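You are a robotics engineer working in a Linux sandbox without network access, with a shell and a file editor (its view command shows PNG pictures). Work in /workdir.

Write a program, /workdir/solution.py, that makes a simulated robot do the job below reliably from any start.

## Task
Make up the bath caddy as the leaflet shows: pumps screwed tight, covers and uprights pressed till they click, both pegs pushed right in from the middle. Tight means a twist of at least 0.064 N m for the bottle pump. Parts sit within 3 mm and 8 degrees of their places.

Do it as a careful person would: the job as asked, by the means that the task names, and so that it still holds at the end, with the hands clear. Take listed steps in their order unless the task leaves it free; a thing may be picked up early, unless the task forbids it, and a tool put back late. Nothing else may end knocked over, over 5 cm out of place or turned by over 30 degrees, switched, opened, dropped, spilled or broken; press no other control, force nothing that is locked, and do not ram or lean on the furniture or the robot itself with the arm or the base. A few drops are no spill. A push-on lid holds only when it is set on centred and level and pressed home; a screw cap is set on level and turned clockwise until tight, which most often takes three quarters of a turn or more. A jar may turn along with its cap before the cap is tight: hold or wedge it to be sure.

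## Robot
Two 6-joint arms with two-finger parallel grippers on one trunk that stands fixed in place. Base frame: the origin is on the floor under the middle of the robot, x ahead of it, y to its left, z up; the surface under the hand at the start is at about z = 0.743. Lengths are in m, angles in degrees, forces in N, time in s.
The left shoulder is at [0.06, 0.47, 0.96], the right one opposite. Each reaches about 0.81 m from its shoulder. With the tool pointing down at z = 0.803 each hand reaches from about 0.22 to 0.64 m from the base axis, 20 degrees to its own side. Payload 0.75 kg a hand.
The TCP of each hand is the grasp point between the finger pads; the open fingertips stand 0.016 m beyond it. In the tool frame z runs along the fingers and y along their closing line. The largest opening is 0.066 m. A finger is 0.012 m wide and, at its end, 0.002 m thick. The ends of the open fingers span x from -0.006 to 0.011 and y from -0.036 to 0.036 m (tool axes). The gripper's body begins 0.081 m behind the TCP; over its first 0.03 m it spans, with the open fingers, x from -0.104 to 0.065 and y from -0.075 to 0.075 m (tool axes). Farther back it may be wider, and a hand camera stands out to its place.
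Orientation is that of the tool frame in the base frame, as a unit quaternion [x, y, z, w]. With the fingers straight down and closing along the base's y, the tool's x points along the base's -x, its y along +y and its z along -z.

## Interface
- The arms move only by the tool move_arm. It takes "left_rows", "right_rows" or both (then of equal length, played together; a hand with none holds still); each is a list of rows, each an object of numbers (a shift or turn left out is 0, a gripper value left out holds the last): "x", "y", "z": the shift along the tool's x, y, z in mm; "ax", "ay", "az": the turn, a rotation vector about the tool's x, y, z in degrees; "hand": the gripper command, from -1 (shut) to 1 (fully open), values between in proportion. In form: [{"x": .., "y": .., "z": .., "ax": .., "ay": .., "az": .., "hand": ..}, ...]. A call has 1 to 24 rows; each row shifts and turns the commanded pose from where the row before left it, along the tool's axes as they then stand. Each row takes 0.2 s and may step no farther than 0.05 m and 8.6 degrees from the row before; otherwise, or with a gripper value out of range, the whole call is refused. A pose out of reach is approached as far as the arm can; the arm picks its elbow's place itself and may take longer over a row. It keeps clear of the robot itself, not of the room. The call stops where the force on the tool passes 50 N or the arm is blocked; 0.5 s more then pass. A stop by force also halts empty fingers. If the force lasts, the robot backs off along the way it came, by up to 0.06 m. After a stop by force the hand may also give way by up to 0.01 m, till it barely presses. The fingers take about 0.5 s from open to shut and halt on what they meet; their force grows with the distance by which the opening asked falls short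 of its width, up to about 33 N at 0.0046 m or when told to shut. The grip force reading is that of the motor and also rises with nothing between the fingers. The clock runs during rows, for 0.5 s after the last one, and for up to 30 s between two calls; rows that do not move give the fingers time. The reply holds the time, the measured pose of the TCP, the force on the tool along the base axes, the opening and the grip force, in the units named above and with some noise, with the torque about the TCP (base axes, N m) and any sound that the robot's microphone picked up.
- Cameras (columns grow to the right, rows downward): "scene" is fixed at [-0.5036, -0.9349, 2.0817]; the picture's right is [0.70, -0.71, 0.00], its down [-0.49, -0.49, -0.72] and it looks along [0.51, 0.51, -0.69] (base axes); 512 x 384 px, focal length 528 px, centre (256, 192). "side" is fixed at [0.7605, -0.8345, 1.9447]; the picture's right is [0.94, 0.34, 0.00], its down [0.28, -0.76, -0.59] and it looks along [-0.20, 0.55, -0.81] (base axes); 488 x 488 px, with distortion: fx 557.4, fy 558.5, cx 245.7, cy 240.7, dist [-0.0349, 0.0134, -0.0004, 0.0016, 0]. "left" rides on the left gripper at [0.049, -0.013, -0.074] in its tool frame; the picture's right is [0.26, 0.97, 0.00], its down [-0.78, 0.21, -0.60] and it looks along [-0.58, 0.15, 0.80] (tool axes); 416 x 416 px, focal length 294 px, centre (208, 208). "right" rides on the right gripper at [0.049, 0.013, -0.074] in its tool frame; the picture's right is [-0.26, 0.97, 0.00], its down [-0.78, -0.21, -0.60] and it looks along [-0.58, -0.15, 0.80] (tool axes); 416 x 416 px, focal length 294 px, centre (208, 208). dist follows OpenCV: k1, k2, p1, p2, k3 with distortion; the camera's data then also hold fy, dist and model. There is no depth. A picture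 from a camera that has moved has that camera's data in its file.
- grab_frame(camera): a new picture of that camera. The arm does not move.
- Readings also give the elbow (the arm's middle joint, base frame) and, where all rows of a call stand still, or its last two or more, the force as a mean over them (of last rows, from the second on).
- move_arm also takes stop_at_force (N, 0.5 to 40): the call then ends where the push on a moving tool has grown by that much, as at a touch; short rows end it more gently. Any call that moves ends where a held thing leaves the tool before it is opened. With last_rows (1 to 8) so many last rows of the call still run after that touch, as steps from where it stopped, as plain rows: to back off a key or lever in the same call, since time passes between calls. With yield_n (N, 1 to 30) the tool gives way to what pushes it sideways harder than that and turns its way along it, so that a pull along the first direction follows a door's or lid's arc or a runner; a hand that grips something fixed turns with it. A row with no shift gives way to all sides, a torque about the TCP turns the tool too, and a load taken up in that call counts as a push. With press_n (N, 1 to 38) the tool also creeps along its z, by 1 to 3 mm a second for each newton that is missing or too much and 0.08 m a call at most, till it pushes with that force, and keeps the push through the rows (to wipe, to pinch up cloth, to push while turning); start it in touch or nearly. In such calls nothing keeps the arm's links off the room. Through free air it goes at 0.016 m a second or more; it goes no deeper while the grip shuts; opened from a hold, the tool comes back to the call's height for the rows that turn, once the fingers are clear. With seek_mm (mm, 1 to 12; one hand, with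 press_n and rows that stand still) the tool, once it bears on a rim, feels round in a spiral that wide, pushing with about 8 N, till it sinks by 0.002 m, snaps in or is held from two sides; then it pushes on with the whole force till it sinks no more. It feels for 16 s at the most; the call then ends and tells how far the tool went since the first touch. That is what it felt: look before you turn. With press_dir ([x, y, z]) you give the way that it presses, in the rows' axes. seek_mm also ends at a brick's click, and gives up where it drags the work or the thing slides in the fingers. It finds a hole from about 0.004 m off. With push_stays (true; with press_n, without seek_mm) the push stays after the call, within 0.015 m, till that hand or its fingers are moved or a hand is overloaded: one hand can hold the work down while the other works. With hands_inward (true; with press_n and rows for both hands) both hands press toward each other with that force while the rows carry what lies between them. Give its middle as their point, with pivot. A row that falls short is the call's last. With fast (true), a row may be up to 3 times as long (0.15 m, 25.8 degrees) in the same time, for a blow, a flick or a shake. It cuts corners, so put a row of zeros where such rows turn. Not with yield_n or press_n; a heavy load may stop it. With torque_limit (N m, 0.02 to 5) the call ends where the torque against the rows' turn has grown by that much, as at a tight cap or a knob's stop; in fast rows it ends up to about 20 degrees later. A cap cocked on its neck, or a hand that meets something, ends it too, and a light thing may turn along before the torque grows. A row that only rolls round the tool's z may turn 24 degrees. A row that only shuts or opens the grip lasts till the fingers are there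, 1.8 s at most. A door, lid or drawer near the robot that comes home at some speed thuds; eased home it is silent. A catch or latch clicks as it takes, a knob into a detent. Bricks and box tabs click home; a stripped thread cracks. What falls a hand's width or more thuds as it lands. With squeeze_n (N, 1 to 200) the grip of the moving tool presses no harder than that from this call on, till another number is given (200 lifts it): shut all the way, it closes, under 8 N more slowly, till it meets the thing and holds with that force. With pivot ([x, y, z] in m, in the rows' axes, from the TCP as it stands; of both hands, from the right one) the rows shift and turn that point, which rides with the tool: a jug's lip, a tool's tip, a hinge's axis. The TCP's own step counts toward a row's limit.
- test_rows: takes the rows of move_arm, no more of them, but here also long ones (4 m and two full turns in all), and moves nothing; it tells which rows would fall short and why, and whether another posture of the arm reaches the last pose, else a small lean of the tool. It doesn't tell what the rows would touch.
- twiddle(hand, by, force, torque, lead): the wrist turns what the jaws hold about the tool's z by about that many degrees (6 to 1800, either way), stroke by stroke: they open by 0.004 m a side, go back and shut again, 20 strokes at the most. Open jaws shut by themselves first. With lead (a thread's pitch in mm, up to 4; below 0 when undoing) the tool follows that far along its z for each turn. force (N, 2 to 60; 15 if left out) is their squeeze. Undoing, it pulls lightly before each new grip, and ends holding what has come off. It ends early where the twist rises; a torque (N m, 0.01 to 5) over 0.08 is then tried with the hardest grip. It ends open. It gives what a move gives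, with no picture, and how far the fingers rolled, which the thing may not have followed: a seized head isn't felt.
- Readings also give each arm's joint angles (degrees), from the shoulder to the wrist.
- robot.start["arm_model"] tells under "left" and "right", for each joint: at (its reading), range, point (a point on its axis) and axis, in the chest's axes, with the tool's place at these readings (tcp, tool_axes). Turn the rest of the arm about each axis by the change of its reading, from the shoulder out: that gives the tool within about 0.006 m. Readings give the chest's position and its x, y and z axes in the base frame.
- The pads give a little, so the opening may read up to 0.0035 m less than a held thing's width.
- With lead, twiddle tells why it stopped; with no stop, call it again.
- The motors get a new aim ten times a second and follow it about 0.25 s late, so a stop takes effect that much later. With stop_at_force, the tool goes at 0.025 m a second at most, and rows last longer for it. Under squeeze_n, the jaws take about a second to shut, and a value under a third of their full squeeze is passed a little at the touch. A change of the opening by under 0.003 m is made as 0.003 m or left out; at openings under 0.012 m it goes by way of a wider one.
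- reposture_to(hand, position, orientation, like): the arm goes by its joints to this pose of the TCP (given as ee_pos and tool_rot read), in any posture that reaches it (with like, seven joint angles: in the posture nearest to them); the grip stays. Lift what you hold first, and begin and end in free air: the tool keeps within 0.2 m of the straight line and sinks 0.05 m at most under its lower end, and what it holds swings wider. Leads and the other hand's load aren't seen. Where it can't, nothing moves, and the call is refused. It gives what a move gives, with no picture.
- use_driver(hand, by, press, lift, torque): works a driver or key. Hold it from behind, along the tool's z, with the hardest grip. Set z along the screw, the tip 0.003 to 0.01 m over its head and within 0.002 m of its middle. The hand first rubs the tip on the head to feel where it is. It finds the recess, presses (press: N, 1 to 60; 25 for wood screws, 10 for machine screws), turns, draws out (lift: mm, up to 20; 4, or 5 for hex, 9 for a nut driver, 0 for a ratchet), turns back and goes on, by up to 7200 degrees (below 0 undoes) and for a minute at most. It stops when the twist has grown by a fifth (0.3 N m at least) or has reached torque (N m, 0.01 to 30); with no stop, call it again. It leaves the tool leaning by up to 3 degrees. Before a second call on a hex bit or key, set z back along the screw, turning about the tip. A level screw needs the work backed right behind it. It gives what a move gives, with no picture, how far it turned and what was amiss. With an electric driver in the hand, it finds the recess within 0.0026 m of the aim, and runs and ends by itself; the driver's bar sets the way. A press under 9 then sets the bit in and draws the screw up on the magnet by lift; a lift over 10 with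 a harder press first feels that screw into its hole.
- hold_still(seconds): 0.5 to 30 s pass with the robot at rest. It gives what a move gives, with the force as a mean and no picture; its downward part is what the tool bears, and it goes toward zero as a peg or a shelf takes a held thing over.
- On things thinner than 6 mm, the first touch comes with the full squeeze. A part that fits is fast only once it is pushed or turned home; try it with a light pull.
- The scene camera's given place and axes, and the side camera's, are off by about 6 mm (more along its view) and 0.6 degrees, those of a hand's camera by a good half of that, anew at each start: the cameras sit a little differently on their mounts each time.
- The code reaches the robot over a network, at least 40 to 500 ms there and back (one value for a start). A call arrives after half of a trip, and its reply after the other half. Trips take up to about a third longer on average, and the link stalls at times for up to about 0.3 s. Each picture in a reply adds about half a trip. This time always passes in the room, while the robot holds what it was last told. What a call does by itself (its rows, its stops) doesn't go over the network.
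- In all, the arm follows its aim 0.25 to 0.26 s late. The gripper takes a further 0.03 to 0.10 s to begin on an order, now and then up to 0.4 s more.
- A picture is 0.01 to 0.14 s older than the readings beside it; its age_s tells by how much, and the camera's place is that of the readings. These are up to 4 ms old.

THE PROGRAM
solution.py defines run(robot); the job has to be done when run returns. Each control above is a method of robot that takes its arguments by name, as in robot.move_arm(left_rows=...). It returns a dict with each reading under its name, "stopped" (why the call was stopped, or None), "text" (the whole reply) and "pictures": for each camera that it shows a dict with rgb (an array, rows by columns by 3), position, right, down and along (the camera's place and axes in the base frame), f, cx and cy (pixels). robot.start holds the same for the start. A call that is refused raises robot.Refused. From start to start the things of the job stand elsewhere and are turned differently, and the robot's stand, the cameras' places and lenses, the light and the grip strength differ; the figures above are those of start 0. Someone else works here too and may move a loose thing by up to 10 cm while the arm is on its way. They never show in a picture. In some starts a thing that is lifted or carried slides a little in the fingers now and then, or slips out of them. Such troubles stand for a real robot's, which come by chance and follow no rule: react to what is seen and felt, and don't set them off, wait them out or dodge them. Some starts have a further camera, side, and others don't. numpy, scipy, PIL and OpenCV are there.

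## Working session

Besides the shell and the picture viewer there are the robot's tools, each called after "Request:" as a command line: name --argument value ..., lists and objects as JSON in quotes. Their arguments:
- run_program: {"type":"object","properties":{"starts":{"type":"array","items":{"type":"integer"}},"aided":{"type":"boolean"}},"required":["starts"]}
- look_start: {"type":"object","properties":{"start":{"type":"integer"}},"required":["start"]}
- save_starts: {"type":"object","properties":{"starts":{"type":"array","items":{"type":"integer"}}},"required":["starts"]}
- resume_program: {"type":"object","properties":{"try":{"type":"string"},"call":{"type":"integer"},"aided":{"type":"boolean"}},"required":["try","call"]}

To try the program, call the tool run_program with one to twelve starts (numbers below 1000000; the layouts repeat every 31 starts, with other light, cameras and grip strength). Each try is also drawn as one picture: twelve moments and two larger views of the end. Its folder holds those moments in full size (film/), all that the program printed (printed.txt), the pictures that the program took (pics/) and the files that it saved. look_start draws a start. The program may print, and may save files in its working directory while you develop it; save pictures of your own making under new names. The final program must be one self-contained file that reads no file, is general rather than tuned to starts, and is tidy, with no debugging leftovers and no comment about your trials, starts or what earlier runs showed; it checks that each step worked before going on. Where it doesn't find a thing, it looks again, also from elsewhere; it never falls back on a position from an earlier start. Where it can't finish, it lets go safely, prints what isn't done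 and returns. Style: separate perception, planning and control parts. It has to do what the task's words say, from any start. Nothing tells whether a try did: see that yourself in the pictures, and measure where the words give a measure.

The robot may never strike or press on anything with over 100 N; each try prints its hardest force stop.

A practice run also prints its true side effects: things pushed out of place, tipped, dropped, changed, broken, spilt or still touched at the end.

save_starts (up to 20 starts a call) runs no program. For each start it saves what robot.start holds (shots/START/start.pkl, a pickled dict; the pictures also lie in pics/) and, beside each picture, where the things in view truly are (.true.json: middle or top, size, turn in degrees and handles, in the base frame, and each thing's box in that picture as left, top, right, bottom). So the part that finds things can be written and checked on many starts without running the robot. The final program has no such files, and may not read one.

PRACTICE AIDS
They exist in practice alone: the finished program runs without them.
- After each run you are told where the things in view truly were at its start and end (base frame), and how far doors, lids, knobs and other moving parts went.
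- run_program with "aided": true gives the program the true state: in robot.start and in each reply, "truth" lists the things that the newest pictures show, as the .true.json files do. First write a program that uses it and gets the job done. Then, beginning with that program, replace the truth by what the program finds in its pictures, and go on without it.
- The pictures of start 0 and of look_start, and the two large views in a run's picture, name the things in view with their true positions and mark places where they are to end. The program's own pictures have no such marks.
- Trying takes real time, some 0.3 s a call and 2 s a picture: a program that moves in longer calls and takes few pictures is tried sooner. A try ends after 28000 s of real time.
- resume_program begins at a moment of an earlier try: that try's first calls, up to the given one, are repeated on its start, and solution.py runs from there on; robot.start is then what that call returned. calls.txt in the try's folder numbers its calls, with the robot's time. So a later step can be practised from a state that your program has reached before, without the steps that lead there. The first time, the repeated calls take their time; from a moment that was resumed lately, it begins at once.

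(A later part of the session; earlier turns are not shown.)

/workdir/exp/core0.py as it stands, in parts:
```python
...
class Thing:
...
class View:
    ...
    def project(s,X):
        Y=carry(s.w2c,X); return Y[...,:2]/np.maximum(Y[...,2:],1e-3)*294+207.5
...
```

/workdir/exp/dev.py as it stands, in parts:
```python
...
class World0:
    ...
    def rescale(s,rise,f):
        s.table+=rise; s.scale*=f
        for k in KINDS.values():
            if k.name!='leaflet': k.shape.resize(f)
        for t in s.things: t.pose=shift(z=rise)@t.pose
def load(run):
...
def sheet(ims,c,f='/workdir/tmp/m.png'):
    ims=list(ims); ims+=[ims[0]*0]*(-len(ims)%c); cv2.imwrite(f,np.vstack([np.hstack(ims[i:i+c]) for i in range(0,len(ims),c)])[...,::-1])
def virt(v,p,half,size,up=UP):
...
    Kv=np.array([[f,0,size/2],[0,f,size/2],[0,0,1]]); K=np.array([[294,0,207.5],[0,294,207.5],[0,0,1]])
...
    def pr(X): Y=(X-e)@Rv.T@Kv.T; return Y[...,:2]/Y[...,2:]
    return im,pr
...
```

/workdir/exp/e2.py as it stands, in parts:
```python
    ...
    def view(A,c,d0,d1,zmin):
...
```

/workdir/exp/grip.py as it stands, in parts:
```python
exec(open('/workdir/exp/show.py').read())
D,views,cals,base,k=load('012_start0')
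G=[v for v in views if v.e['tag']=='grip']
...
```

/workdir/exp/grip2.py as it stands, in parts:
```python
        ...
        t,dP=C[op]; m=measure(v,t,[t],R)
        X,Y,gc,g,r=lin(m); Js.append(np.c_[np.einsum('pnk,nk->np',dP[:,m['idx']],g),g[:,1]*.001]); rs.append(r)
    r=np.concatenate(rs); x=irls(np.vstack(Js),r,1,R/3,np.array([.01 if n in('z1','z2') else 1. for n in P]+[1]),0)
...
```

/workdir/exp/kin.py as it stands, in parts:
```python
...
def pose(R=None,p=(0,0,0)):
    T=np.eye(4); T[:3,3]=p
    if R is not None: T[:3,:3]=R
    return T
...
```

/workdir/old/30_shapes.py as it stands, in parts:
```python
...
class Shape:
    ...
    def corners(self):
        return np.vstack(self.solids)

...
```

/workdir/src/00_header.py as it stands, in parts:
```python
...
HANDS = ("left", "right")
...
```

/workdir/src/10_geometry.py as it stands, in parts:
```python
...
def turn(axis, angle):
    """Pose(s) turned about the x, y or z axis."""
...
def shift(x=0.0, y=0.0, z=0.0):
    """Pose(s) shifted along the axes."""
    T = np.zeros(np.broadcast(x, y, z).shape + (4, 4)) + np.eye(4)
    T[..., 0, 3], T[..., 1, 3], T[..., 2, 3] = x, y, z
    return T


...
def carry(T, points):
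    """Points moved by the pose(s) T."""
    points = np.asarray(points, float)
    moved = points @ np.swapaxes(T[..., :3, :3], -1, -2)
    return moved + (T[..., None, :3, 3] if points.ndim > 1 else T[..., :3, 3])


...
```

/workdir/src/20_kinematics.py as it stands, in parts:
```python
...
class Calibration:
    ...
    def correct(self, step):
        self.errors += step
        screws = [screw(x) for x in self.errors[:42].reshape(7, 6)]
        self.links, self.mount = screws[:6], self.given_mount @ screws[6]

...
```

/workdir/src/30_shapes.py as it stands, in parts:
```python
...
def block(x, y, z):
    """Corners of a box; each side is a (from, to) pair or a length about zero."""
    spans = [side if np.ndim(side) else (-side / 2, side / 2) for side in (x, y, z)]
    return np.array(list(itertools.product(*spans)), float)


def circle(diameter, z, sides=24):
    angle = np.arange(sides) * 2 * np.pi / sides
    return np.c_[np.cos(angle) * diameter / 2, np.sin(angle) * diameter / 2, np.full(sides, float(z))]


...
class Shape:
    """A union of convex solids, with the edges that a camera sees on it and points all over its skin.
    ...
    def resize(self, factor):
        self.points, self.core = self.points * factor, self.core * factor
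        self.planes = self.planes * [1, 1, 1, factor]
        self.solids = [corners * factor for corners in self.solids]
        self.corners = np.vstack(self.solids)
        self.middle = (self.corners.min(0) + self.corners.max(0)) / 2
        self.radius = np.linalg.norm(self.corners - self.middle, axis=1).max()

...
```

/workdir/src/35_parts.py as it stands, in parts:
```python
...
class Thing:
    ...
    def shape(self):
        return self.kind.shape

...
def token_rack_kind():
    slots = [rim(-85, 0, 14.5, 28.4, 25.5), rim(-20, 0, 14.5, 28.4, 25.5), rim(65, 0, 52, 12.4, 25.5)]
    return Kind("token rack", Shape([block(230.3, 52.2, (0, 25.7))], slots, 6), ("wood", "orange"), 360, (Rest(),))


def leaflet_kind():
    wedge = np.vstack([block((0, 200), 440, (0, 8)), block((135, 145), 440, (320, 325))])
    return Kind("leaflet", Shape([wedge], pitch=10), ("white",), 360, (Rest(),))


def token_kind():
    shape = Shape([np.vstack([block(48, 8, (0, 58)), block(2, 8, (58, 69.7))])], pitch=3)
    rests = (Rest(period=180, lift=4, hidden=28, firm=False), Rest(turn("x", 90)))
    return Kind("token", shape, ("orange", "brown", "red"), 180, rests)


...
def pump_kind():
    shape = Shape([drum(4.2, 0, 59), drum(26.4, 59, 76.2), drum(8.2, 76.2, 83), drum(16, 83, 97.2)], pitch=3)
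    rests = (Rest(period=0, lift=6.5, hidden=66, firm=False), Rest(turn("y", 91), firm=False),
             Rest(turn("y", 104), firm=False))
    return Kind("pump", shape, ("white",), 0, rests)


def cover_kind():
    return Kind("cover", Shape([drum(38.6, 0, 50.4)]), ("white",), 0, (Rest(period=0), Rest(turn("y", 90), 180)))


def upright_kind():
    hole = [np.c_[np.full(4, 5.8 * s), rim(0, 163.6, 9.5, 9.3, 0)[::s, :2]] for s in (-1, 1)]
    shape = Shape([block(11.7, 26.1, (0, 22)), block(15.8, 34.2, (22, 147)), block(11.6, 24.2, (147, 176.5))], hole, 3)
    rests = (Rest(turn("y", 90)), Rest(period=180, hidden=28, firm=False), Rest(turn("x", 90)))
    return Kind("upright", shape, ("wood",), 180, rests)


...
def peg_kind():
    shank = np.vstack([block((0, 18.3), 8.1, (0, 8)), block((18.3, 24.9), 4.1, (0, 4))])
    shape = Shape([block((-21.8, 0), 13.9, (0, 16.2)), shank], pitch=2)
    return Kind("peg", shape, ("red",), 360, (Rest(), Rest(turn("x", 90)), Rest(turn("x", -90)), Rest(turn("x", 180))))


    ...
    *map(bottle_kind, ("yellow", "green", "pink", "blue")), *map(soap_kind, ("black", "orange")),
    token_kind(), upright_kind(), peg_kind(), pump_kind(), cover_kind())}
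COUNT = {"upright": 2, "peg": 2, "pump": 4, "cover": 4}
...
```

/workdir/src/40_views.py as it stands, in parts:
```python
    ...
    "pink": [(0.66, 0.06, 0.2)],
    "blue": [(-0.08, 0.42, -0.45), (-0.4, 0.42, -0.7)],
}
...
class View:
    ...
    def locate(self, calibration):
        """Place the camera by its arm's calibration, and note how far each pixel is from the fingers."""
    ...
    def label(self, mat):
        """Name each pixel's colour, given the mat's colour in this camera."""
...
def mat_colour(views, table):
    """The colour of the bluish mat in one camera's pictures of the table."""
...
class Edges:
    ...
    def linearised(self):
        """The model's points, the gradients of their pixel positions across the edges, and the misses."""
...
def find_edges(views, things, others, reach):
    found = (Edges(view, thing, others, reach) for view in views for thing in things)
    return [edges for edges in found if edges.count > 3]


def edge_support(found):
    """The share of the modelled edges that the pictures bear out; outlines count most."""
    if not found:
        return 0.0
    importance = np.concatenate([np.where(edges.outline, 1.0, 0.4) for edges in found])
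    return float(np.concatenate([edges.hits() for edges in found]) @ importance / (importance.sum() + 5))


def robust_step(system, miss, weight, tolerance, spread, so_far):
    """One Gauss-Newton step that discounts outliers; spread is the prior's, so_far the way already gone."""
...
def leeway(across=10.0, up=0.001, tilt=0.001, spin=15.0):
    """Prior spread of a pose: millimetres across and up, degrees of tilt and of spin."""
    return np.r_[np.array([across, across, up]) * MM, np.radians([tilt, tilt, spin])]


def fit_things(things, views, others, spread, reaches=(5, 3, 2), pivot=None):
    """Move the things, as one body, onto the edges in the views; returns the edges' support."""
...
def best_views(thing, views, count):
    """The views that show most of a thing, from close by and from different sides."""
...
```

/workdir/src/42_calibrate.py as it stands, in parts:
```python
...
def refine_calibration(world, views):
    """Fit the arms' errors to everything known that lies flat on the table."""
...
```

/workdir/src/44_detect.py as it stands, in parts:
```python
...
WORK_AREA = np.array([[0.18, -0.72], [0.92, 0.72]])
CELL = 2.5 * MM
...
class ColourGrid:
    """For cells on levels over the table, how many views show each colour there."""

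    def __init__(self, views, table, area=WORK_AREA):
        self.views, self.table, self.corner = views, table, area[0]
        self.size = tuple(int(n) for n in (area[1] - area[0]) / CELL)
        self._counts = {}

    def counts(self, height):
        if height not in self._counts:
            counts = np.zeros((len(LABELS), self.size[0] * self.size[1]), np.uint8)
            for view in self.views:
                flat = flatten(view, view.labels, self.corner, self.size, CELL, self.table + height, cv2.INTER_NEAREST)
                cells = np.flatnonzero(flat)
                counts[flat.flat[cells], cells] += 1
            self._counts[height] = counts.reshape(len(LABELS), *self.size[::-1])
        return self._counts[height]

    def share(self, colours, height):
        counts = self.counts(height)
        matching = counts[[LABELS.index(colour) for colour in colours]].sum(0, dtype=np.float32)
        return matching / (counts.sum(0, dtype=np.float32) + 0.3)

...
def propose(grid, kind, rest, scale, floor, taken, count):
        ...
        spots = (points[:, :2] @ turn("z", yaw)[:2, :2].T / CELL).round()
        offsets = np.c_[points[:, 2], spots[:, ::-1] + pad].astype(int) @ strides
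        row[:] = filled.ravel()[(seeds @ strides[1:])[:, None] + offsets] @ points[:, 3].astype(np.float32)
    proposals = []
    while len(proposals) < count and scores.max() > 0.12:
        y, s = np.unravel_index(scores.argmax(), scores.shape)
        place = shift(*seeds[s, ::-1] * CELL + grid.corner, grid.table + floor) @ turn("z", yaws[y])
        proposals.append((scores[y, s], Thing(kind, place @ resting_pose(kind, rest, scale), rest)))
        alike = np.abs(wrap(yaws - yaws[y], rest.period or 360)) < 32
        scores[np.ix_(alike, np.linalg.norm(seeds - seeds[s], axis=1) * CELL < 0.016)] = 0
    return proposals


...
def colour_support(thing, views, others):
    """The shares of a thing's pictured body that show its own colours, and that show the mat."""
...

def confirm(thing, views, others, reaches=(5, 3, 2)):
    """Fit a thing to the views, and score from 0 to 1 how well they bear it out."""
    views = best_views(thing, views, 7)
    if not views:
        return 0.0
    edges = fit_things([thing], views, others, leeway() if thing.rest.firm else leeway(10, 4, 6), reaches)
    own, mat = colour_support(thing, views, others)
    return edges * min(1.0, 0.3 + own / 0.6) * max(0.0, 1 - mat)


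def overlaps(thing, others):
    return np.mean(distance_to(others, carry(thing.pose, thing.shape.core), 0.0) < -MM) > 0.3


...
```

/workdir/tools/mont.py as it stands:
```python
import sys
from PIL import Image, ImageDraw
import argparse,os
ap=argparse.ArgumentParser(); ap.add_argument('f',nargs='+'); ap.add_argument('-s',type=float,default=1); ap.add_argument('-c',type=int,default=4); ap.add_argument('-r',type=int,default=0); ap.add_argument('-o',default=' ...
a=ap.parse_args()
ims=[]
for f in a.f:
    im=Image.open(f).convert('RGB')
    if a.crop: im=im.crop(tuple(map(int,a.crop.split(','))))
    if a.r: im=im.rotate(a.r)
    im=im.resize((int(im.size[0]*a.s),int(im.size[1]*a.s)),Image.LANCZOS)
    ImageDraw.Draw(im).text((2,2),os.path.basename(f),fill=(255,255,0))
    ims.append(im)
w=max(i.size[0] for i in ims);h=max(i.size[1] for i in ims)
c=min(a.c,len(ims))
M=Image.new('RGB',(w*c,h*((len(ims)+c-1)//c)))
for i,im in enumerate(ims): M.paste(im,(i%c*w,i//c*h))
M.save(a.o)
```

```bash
    D=pickle.load(open(f'/workdir/runs/{run}/log.pkl','rb')); w=World0({e['hand']:e['mount'] for e in D['log']}); views=[]
    for e in D['log']:
        h=e['hand']; v=View(dict(rgb=e['rgb'],f=294.,cx=208,cy=208),h,e['motors'][h],e['opening'][h]).locate(w.calibration[h]); v.tag=e['tag']; views.append(v)
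    return D['truth'],w,[v for v in views if v.tag not in('grip','own')]
def ortho(views,z,x0=.2,x1=.92,y0=-.7,y1=.7,res=.0015):
    nx,ny=int((x1-x0)/res),int((y1-y0)/res); S=[];W=[]
    for v in views:
        m=flatten(v,v.room,(x0,y0),(nx,ny),res,z,cv2.INTER_NEAREST)>0
        S.append(np.where(m[...,None],flatten(v,v.image,(x0,y0),(nx,ny),res,z),255)); W.append(m)
    S=np.sort(np.array(S),0); c=np.sum(W,0); out=np.take_along_axis(S,np.broadcast_to((c//2)[None,...,None],(1,ny,nx,3)),0)[0]
    return out.transpose(1,0,2)[::-1,::-1].copy(),lambda X:np.c_[ny-1-(X[:,1]-y0)/res,nx-1-(X[:,0]-x0)/res]
def draw(im,pr,things):
    for t in things:
        for c in t.shape.solids: cv2.polylines(im,[cv2.convexHull((pr(carry(t.pose,c))*16).astype('i4'))],True,(255,0,255),1,cv2.LINE_AA,4)
        if t.kind.name in('upright','cover'): cv2.circle(im,tuple(pr(carry(t.pose,[[0,0,t.shape.corners[:,2].max()]]))[0].astype(int).tolist()),3,(0,255,0),-1)
def sheet(ims,c,f='/workdir/tmp/m.png'):
    ims=list(ims); ims+=[ims[0]*0]*(-len(ims)%c); cv2.imwrite(f,np.vstack([np.hstack(ims[i:i+c]) for i in range(0,len(ims),c)])[...,::-1])
def virt(v,p,half,size,up=UP):
    e=v.eye; z=unit(p-e); x=unit(np.cross(z,up)); Rv=np.array([x,np.cross(z,x),z]); f=size/2/half*np.linalg.norm(p-e)
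    Kv=np.array([[f,0,size/2],[0,f,size/2],[0,0,1]]); K=np.array([[294,0,207.5],[0,294,207.5],[0,0,1]])
    im=cv2.warpPerspective(v.image,K@v.to_camera[:3,:3]@Rv.T@np.linalg.inv(Kv),(size,size),flags=cv2.INTER_CUBIC|cv2.WARP_INVERSE_MAP)
    def pr(X): Y=(X-e)@Rv.T@Kv.T; return Y[...,:2]/Y[...,2:]
    return im,pr
def compare(w,truth):
    pairs=[(t,min((a for a in w.things if all(p in t['name'] for p in a.kind.name.split()) and ('cover' in t['name'])==(a.kind.name=='cover')),key=lambda a:np.linalg.norm(a.middle-t['centre']),default=None)) for t in truth]
    ok=[(np.array(t['centre']),a.middle) for t,a in pairs if a and np.linalg.norm(a.middle-t['centre'])<.02]; A,B=map(np.array,zip(*ok))
    R=Rotation.align_vectors(A-A.mean(0),B-B.mean(0))[0]; s=''; E=[]
    for t,a in pairs:
        e=np.linalg.norm(R.apply(a.middle-B.mean(0))+A.mean(0)-t['centre'])*1000 if a else 999; E.append(e)
        dt=abs(angle_between(a.pose[:3,2],UP)-t['tilt']) if a else 0
        if e>2.5 or dt>4: s+=f" !{t['name']} {e:.0f}mm {dt:.0f}deg"
    return f'off {(B-A).mean(0)*1000} med {np.median(E):.1f}'+s
EOF
cat > exp/det.py <<'EOF'
exec(open('/workdir/exp/dev.py').read())
run=sys.argv[1]; t0=time.time(); truth,w,views=load(run)
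assert calibrate_on_base(w,[v for v in views if v.tag=='base']); refine_calibration(w,views); t1=time.time()
for h in HANDS:
    m=mat_colour([v for v in views if v.hand==h],w.table)
    for v in views:
        if v.hand==h: v.label(m)
grid=ColourGrid(views,w.table); s=''
for n,k in list(KINDS.items())[1:]:
    f=detect(w,grid,k,COUNT.get(n,1),w.things); w.things+=f; s+=f" {n[:7]}:{','.join('%d'%(t.score*100) for t in f)}({w.runner_up*100:.0f})"+('MISSING' if len(f)<COUNT.get(n,1) else '')
    if n=='handle': refine_calibration(w,views); grid=ColourGrid(views,w.table)
t2=time.time(); refine_calibration(w,views)
for t in w.things: confirm(t,views,[o for o in w.things if o is not t],(2,2))
print(run,'k %.3f t %.0f %.0f %.0f'%(w.scale,t1-t0,t2-t1,time.time()-t2),compare(w,truth),'\n   ',s)
im,pr=ortho(views,w.table+.016); draw(im,pr,w.things); cv2.putText(im,run,(5,15),0,.5,(255,0,0)); cv2.imwrite(f'/workdir/tmp/o_{run.split("start")[1]}.png',im[...,::-1])
pickle.dump(dict(errors={h:w.calibration[h].errors for h in HANDS},mounts={h:w.calibration[h].given_mount for h in HANDS},table=w.table,scale=w.scale,things=[(t.kind.name,t.pose,t.kind.rests.index(t.rest)) for t in w.things]),open(f'/workdir/runs/{run}/world.pkl','wb'))
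EOF
export OMP_NUM_THREADS=1; for i in 0 1 2 3 4 5 6 7 8 9 10; do echo 011_start$i; done | xargs -P2 -n1 python3 exp/det.py
```

```text
011_start1 k 1.063 t 1 10 2 off [ 0.02  0.31 -0.37] med 0.6 !blue refill bottle 999mm 0deg 
     leaflet:(29)MISSING pump ra:60(28) token r:76(36) handle:90(0) yellow :69(16) green b:64(0) pink bo:76(0) blue bo:(21)MISSING black s:70(0) orange :83(0) token:66(37) upright:91,80(55) peg:83,80(0) pump:85,83,78,69(21) cover:92,89,89,78(52)
011_start0 k 1.031 t 1 10 2 off [5.38 2.19 0.26] med 0.6 !wooden bath token 499mm 1deg !bottle pump 153mm 91deg !bottle pump 67mm 0deg 
     leaflet:(10)MISSING pump ra:85(28) token r:87(33) handle:82(0) yellow :73(0) green b:69(0) pink bo:77(0) blue bo:68(39) black s:78(0) orange :86(0) token:62(42) upright:81,68(18) peg:81,79(0) pump:84,83(18)MISSING cover:94,93,89,77(23)
011_start3 k 1.008 t 1 10 2 off [-8.09  2.99 -1.16] med 0.7 !blue refill bottle 999mm 0deg !wooden bath token 701mm 7deg !bottle pump 3mm 4deg 
     leaflet:60(0) pump ra:88(30) token r:(12)MISSING handle:95(0) yellow :76(0) green b:76(0) pink bo:80(0) blue bo:(22)MISSING black s:71(0) orange :90(0) token:40(30) upright:79,58(32) peg:79,78(0) pump:85,84,80,35(21) cover:87,85,82,69(23)
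011_start2 k 1.049 t 1 11 2 off [-0.73  0.84 -1.81] med 0.7 !blue refill bottle 999mm 0deg !bottle pump 91mm 82deg 
     leaflet:(20)MISSING pump ra:56(29) token r:89(0) handle:75(0) yellow :84(0) green b:79(0) pink bo:39(0) blue bo:(33)MISSING black s:78(0) orange :91(0) token:77(35) upright:92,75(26) peg:79,78(0) pump:84,79,77(24)MISSING cover:87,86,78,76(30)
011_start4 k 1.027 t 1 11 2 off [-2.62  1.24 -0.94] med 0.5 !blue refill bottle 999mm 0deg !black wrapped soap 999mm 0deg !bottle pump 100mm 93deg 
     leaflet:(17)MISSING pump ra:83(32) token r:91(0) handle:89(0) yellow :83(14) green b:78(0) pink bo:88(0) blue bo:(28)MISSING black s:(24)MISSING orange :89(0) token:71(45) upright:87,86(53) peg:82,81(0) pump:82,82,81(29)MISSING cover:92,88,88,85(31)
011_start5 k 0.994 t 1 10 2 off [ 4.36 -9.32 -1.23] med 0.8 !blue refill bottle 999mm 0deg !bottle pump 71mm 91deg 
     leaflet:50(6) pump ra:81(22) token r:44(0) handle:85(0) yellow :67(20) green b:59(0) pink bo:49(0) blue bo:(29)MISSING black s:68(0) orange :84(0) token:54(33) upright:71,70(35) peg:78,75(0) pump:84,83(23)MISSING cover:92,92,90,81(20)
011_start6 k 0.938 t 1 9 2 off [-1.79  1.52 -2.79] med 0.7 !bottle pump 86mm 90deg 
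     leaflet:(23)MISSING pump ra:93(42) token r:88(0) handle:89(0) yellow :81(0) green b:69(0) pink bo:74(0) blue bo:62(0) black s:51(0) orange :88(0) token:81(37) upright:90,79(46) peg:84,82(0) pump:90,76(25)MISSING cover:93,93,92,91(52)
011_start7 k 1.035 t 1 10 2 off [-2.43 -3.77 -2.16] med 0.6 
     leaflet:(14)MISSING pump ra:82(48) token r:83(0) handle:88(0) yellow :76(0) green b:72(0) pink bo:56(0) blue bo:63(31) black s:63(0) orange :86(0) token:66(17) upright:82,72(30) peg:73,71(0) pump:83,82,79,79(20) cover:94,91,89,79(22)
011_start8 k 0.953 t 1 10 2 off [-5.53  4.2  -1.8 ] med 0.6 !bottle pump 116mm 14deg 
     leaflet:(20)MISSING pump ra:92(33) token r:89(0) handle:90(0) yellow :80(0) green b:67(0) pink bo:44(0) blue bo:59(21) black s:70(37) orange :85(0) token:76(49) upright:73,72(16) peg:81,78(0) pump:81,81,81(24)MISSING cover:68,59,54,37(22)
011_start9 k 1.062 t 1 10 2 off [-1.02  1.05 -1.91] med 0.5 !blue refill bottle 999mm 0deg !bottle pump 141mm 0deg 
     leaflet:(17)MISSING pump ra:88(27) token r:87(39) handle:86(0) yellow :83(9) green b:68(0) pink bo:81(0) blue bo:(34)MISSING black s:77(0) orange :83(0) token:74(26) upright:87,47(24) peg:79,77(0) pump:84,81,79(24)MISSING cover:77,71,70,53(27)
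011_start10 k 0.977 t 1 9 1 off [-1.94 -3.61 -0.41] med 0.5 !pink refill bottle 999mm 0deg !wooden bath token 999mm 0deg !bottle pump 132mm 88deg 
     leaflet:38(13) pump ra:85(22) token r:38(12) handle:83(0) yellow :80(0) green b:59(0) pink bo:(32)MISSING blue bo:52(30) black s:73(0) orange :70(0) token:(33)MISSING upright:86,67(43) peg:78,71(0) pump:82,80,72(23)MISSING cover:87,78,76,73(20)
```

```bash
cd /workdir && export OMP_NUM_THREADS=1; cat >> exp/dev.py <<'EOF'
def restore(run,label=True):
    truth,w,views=load(run); W=pickle.load(open(f'/workdir/runs/{run}/world.pkl','rb'))
    w.scale=KINDS['base'].shape.corners[:,2].max()/.028; w.rescale(W['table']-w.table,W['scale']/w.scale)
    for h in HANDS: w.calibration[h].correct(W['errors'][h])
    w.things=[Thing(KINDS[n],p,KINDS[n].rests[r]) for n,p,r in W['things']]; w.base=w.things[0]
    for v in views: v.locate(w.calibration[v.hand])
    for h in HANDS:
        m=mat_colour([v for v in views if v.hand==h],w.table)
        for v in views:
            if v.hand==h and label: v.label(m)
    return truth,w,views
PAL=np.uint8([(90,0,90),(0,110,110),(255,255,255),(0,0,0),(220,190,130),(110,60,20),(255,130,0),(255,0,0),(255,255,0),(0,200,0),(255,130,200),(0,0,255)])
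EOF
python3 - <<'EOF'
exec(open('/workdir/exp/dev.py').read())
a=[];b=[]
for s,i in((0,12),(1,12),(4,11),(10,12),(10,35),(3,35)):
    truth,w,views=restore(f'011_start{s}'); v=views[i]; a.append(cv2.resize(v.image,(300,300),interpolation=cv2.INTER_AREA)); b.append(cv2.resize(PAL[v.labels],(300,300),interpolation=cv2.INTER_AREA))
sheet(a+b,6)
EOF
```

```text
(no output)
```

View /workdir/tmp/m.png

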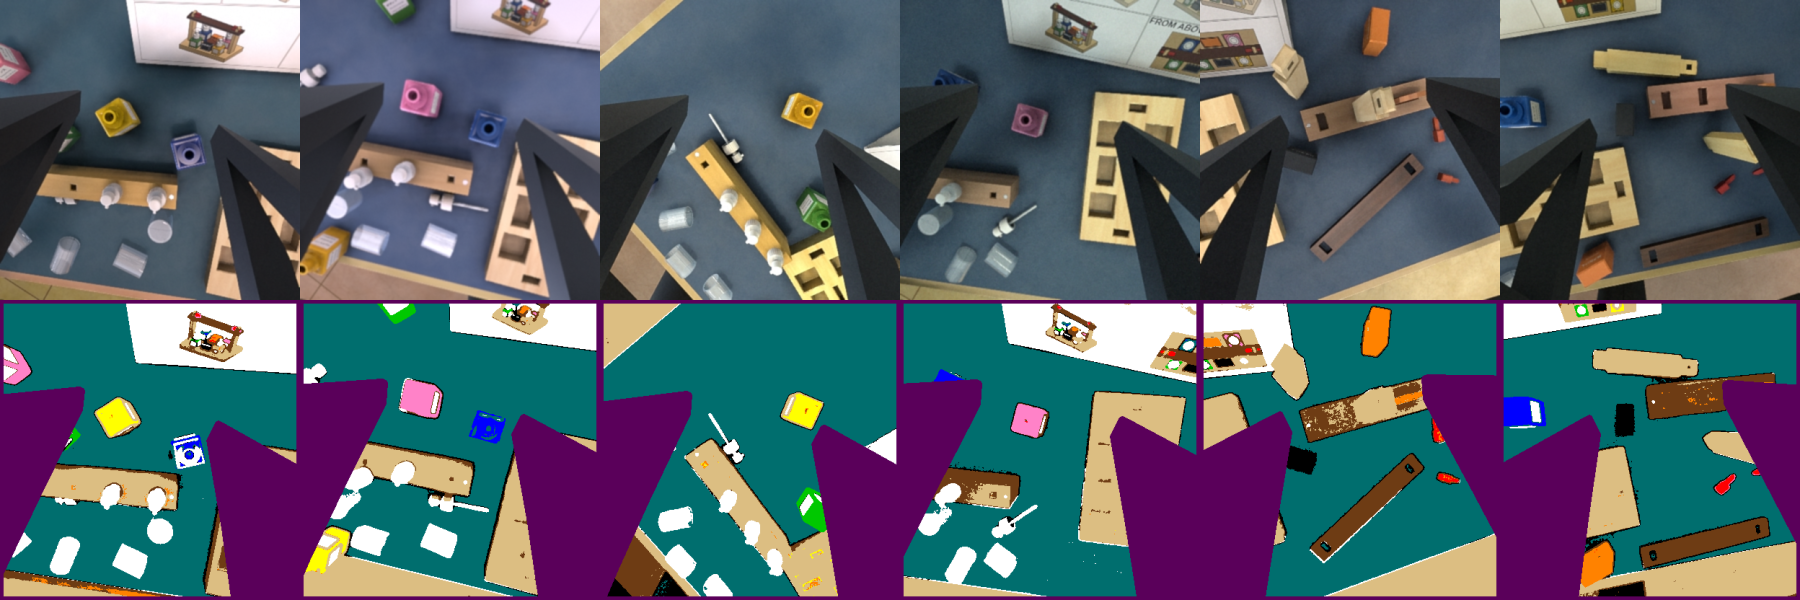

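```bash
cd /workdir && export OMP_NUM_THREADS=1; cp runs/011_start0/world.pkl runs/012_start0/; cat > exp/leaf.py <<'EOF'
exec(open('/workdir/exp/dev.py').read())
from scipy.spatial import cKDTree
def leaf(W=446,z0=8,run=140,H=325,W2=446): return Shape([np.vstack([block((0,3),W,(z0,z0)),block((run,run+3),W2,(H,H))])],pitch=8.1)
truth,w,views=restore('012_start0',False); views+=restore('011_start0',False)[2]
P=dict(W=446,z0=8,run=140,H=325,W2=446); K=KINDS['leaflet']; t=Thing(K,shift(.670,.007,w.table)@turn('z',2))
for R in(20,15,10,8,5,3,3):
    K.shape=leaf(**P); dP=[]
    for n in P:
        q=leaf(**{**P,n:P[n]+.003}).points; d=(q[cKDTree(q).query(K.shape.points)[1]]-K.shape.points)/.003; d[np.linalg.norm(d,axis=1)>.003]=0; dP.append(d)
    F=find_edges(views,[t],[],R); X,g,r=map(np.concatenate,zip(*(e.linearised() for e in F))); idx=np.concatenate([e.index for e in F])
    x=robust_step(np.c_[g[:,:2],np.cross(X-t.pose[:3,3],g)[:,2],np.einsum('pnk,nk->np',np.array(dP)[:,idx],g@t.pose[:3,:3])],r,np.concatenate([e.weight for e in F]),R/3,np.r_[.01,.01,.1,[10.]*5],np.zeros(8))
    t.pose=shift(*x[:2])@t.pose@turn('z',np.degrees(x[2]))
    for n,d in zip(P,x[3:]): P[n]+=d
print(P,edge_support(F),t.pose[:3,3])
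ims=[]
for v in best_views(t,views,8):
    im=v.image.copy()
    for u in v.project(carry(t.pose,K.shape.points)): cv2.circle(im,tuple(u.round().clip(-999,999).astype(int).tolist()),1,(255,0,255),-1)
    ims.append(im)
sheet(ims,4)
EOF
python3 exp/leaf.py
```

```text
{'W': np.float64(448.54931153092423), 'z0': np.float64(3.37562797825207), 'run': np.float64(194.61402162875362), 'H': np.float64(346.66986885713015), 'W2': np.float64(446.3503380570097)} 0.878571829562679 [0.67 0.01 0.74]
```

View /workdir/tmp/m.png

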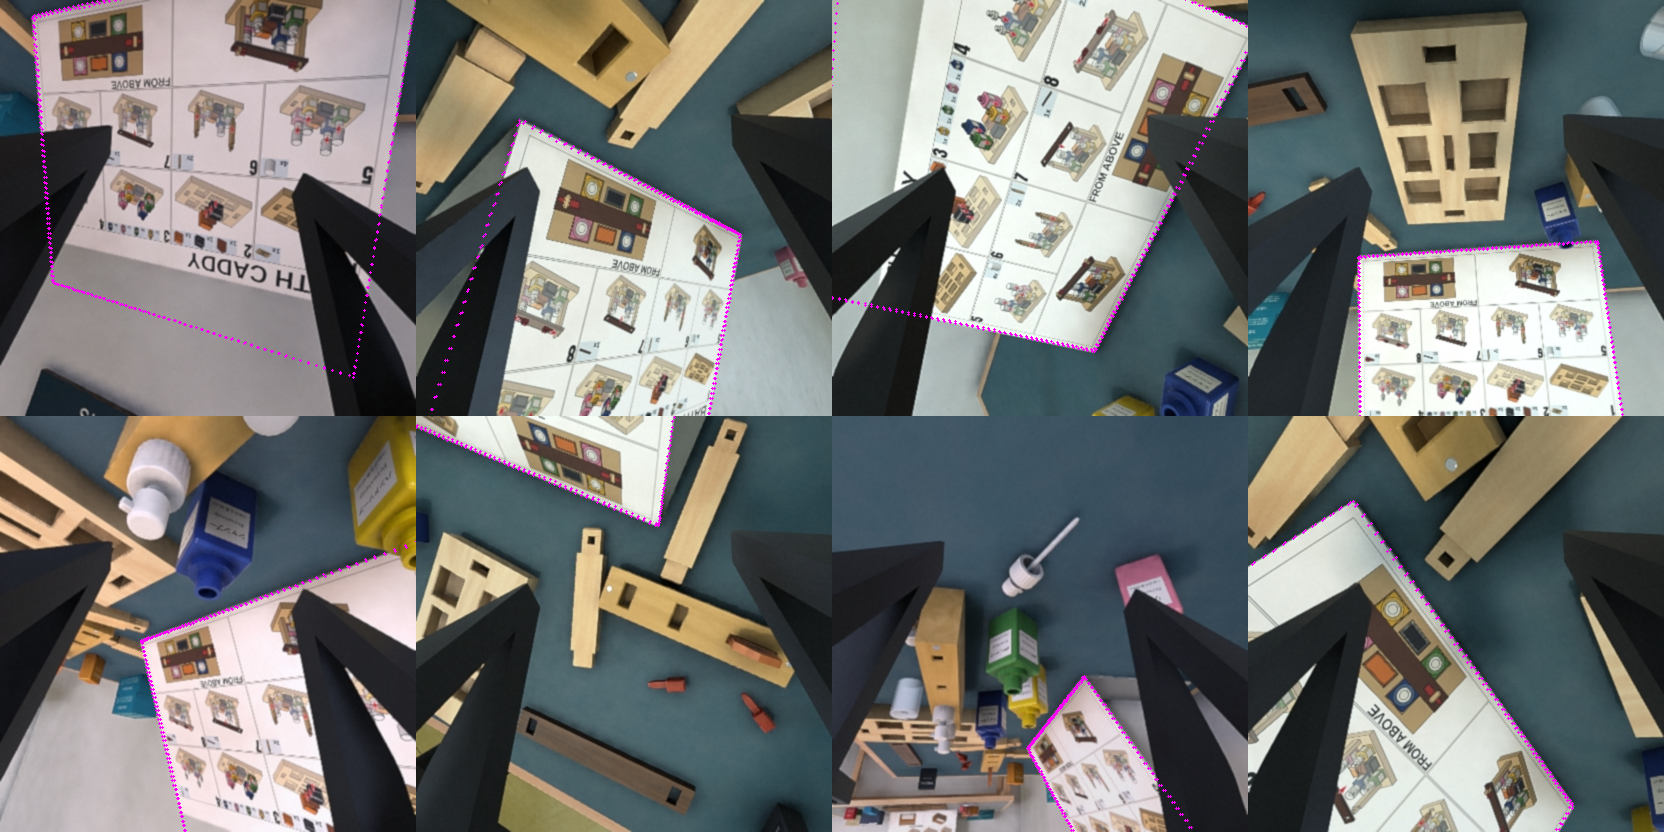

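```bash
cd /workdir && export OMP_NUM_THREADS=1; cat > tools/rep.py <<'EOF'
def rep(f,*pairs):
    f='/workdir/'+f; s=open(f).read()
    for a,b in zip(pairs[::2],pairs[1::2]):
        assert s.count(a)==1,(f,s.count(a),a); s=s.replace(a,b)
    open(f,'w').write(s)
def between(f,a,b,new):
    f='/workdir/'+f; s=open(f).read(); i=s.index(a); j=s.index(b,i+1) if b else len(s); open(f,'w').write(s[:i]+new+s[j:])
EOF
PYTHONPATH=tools python3 - <<'EOF'
from rep import *
rep('src/35_parts.py','block((0, 200), 440, (0, 8)), block((135, 145), 440, (320, 325))','block((0, 190), 448, (0, 3)), block((168, 175), 448, (294, 295))',
 '("wood", "orange"), 360','("wood", "brown", "orange"), 360','("orange", "brown", "red")','("orange", "brown", "red", "wood")',
 'token_kind(), upright_kind(), peg_kind(), pump_kind(), cover_kind()','upright_kind(), token_kind(), peg_kind(), cover_kind(), pump_kind()')
rep('src/40_views.py','(-0.4, 0.42, -0.7)]','(-0.4, 0.42, -0.7), (-0.2, 0.2, -0.2)]')
rep('src/44_detect.py','''table, area=WORK_AREA):
        self.views, self.table, self.corner = views, table, area[0]
''','''table, known, area=WORK_AREA):
        self.views, self.table, self.corner = views, table, area[0]
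        self.screens = [carry(thing.pose, corners) for thing in known for corners in thing.shape.solids]
''','''                cells = np.flatnonzero(flat)
''','''                self._blank_hidden(flat, view.eye, self.table + height)
                cells = np.flatnonzero(flat)
''','''    def share(self''','''    def _blank_hidden(self, flat, eye, z):
        for corners in self.screens:
            if corners[:, 2].max() > z:
                stretch = (eye[2] - z) / np.maximum(eye[2] - np.maximum(corners[:, 2:], z), 0.04)
                shadow = (eye[:2] + (corners[:, :2] - eye[:2]) * stretch - self.corner) / CELL
                cv2.fillConvexPoly(flat, cv2.convexHull(shadow.round().astype(np.int32)), 0)

    def share(self''',
 "rest.period or 360)) < 32","rest.period or 360)) < 20","CELL < 0.016","CELL < max(0.012, 0.15 * pad * CELL)")
between('src/44_detect.py','def confirm','def overlaps','''def confirm(thing, views, others):
    """Fit a thing to the views, and score from 0 to 1 how well they bear it out."""
    views = best_views(thing, views, 7)
    if not views:
        return 0.0
    spread = leeway() if thing.rest.firm else leeway(10, 1, 4)
    before, edges = 0.25, fit_things([thing], views, others, spread, (7, 4, 2))
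    while edges > before + 0.03:
        before, edges = edges, fit_things([thing], views, others, spread, (4, 3, 2))
    own, mat = colour_support(thing, views, others)
    return edges * min(1.0, 0.3 + own / 0.6) * max(0.0, 1 - mat)


''')
rep('exp/det.py',"grid=ColourGrid(views,w.table); s=''","grid=ColourGrid(views,w.table,w.things); s=''","    if n=='handle': refine_calibration(w,views); grid=ColourGrid(views,w.table)","    if n=='handle': refine_calibration(w,views)\n    if n in('handle','upright'): grid=ColourGrid(views,w.table,w.things)",",(2,2))",")",'f" {n[:7]}:','f" {n[:3]}:')
EOF
for i in 0 1 2 3 4 5 6 7 8 9 10; do echo 011_start$i; done | xargs -P2 -n1 python3 exp/det.py
```

```text
011_start1 k 1.063 t 1 15 3 off [ 0.15  0.3  -0.28] med 0.6 !blue refill bottle 999mm 0deg !wooden bath token 759mm 11deg 
     lea:(26)MISSING pum:60(29) tok:76(19) han:90(0) yel:68(16) gre:63(0) pin:76(0) blu:(29)MISSING bla:71(0) ora:84(0) upr:90,80(39) tok:40(28) peg:83,80(0) cov:92,90,90,79(55) pum:86,83,79,72(28)
011_start0 k 1.031 t 1 16 3 off [5.14 2.32 0.06] med 0.5 !wooden bath token 514mm 7deg 
     lea:(13)MISSING pum:85(27) tok:41(17) han:82(0) yel:82(0) gre:70(0) pin:83(0) blu:69(42) bla:80(0) ora:86(0) upr:78,71(34) tok:59(43) peg:80,79(0) cov:94,94,92,79(24) pum:86,84,82,82(17)
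011_start2 k 1.048 t 1 14 3 off [-0.94  0.95 -1.81] med 0.7 !blue refill bottle 999mm 0deg !wooden bath token 1086mm 4deg 
     lea:40(22) pum:78(27) tok:89(23) han:75(0) yel:85(0) gre:79(0) pin:85(0) blu:(34)MISSING bla:79(0) ora:90(0) upr:91,75(20) tok:62(54) peg:80,78(0) cov:90,86,78,74(26) pum:86,83,80,78(24)
011_start3 k 1.008 t 1 15 3 off [-7.96  2.94 -1.28] med 0.6 !blue refill bottle 999mm 0deg !wooden bath token 704mm 7deg 
     lea:70(0) pum:88(30) tok:80(23) han:95(0) yel:78(0) gre:75(0) pin:82(0) blu:(25)MISSING bla:72(0) ora:91(0) upr:90,83(32) tok:44(41) peg:80,78(0) cov:88,87,82,70(12) pum:87,84,82,80(16)
011_start4 k 1.027 t 1 14 3 off [-2.65  1.26 -0.96] med 0.5 !blue refill bottle 999mm 0deg !black wrapped soap 999mm 0deg !wooden bath token 704mm 5deg 
     lea:48(5) pum:84(31) tok:91(25) han:89(0) yel:83(0) gre:79(0) pin:89(0) blu:(26)MISSING bla:(24)MISSING ora:89(0) upr:87,86(57) tok:39(37) peg:81,81(0) cov:92,89,89,85(20) pum:84,83,82,82(34)
011_start5 k 0.994 t 1 15 2 off [ 5.25 -9.14 -1.39] med 0.7 !blue refill bottle 999mm 0deg !wooden bath token 370mm 90deg 
     lea:(22)MISSING pum:81(23) tok:(30)MISSING han:88(0) yel:67(19) gre:61(0) pin:71(0) blu:(28)MISSING bla:67(0) ora:85(0) upr:88,70(33) tok:38(39) peg:78,73(0) cov:92,92,91,81(22) pum:83,83,81,78(22)
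011_start6 k 0.938 t 1 13 3 off [-1.94  1.54 -2.72] med 0.6 !wooden bath token 302mm 2deg !bottle pump 86mm 90deg 
     lea:42(0) pum:93(42) tok:79(20) han:89(0) yel:81(0) gre:69(0) pin:74(0) blu:59(22) bla:50(0) ora:89(0) upr:90,77(43) tok:67(44) peg:83,82(0) cov:94,93,92,91(53) pum:91,85,75(24)MISSING
011_start7 k 1.035 t 1 14 3 off [-2.03 -3.53 -2.03] med 0.7 !wooden bath token 999mm 0deg 
     lea:44(8) pum:82(49) tok:83(20) han:88(0) yel:77(0) gre:70(0) pin:77(0) blu:63(43) bla:63(0) ora:85(0) upr:84,73(0) tok:(34)MISSING peg:74,72(0) cov:95,91,89,80(27) pum:86,83,80,80(17)
011_start8 k 0.953 t 1 13 3 off [-6.03  4.42 -1.94] med 0.5 !blue refill bottle 999mm 0deg !wooden bath token 672mm 17deg 
     lea:(32)MISSING pum:92(33) tok:89(18) han:90(0) yel:80(0) gre:66(0) pin:74(0) blu:(30)MISSING bla:70(0) ora:86(0) upr:73,72(15) tok:53(44) peg:81,78(0) cov:68,59,54(25)MISSING pum:83,82,82,81(17)
011_start9 k 1.062 t 1 14 3 off [-0.99  1.04 -1.86] med 0.5 !blue refill bottle 857mm 90deg !wooden bath token 705mm 7deg !bottle pump 141mm 0deg 
     lea:(19)MISSING pum:88(28) tok:87(40) han:86(0) yel:83(0) gre:69(0) pin:81(0) blu:37(29) bla:77(0) ora:83(0) upr:87,48(24) tok:46(35) peg:80,77(0) cov:78,71,69,53(23) pum:85,81,80(23)MISSING
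011_start10 k 0.977 t 1 13 2 off [-1.85 -3.6  -0.27] med 0.5 !wooden bath token 1010mm 90deg 
     lea:(22)MISSING pum:85(20) tok:78(15) han:83(0) yel:78(0) gre:58(0) pin:82(0) blu:55(33) bla:73(0) ora:70(0) upr:86,70(37) tok:35(33) peg:77,72(0) cov:88,81,77,72(18) pum:83,81,78,72(17)
```

```bash
cd /workdir && export OMP_NUM_THREADS=1; python3 tools/mont.py tmp/o_{0,1,5,6,8,9}.png -c 2 -s 0.9 -o tmp/m1.png; python3 - <<'EOF'
exec(open('/workdir/exp/dev.py').read())
a=[]
for s in(3,4):
    truth,w,views=restore(f'011_start{s}'); b=truth[1]; K=KINDS['blue bottle']; off=w.base.middle-truth[0]['centre']
    t=Thing(K,shift(*(b['centre']+off)[:2],w.table)@turn('z',b['yaw']),K.rests[0]); print(confirm(t,views,w.things),colour_support(t,best_views(t,views,7),w.things))
    for v in best_views(t,views,4):
        im,pr=virt(v,t.middle,.06,200); a.append(im); v.image=PAL[v.labels]; a.append(virt(v,t.middle,.06,200)[0])
sheet(a,8)
EOF
```

```text
0.735366451134342 (np.float64(0.6283662477558348), np.float64(0.03411131059245961))
0.6232332192682163 (np.float64(0.5903083700440529), np.float64(0.1762114537444934))
```

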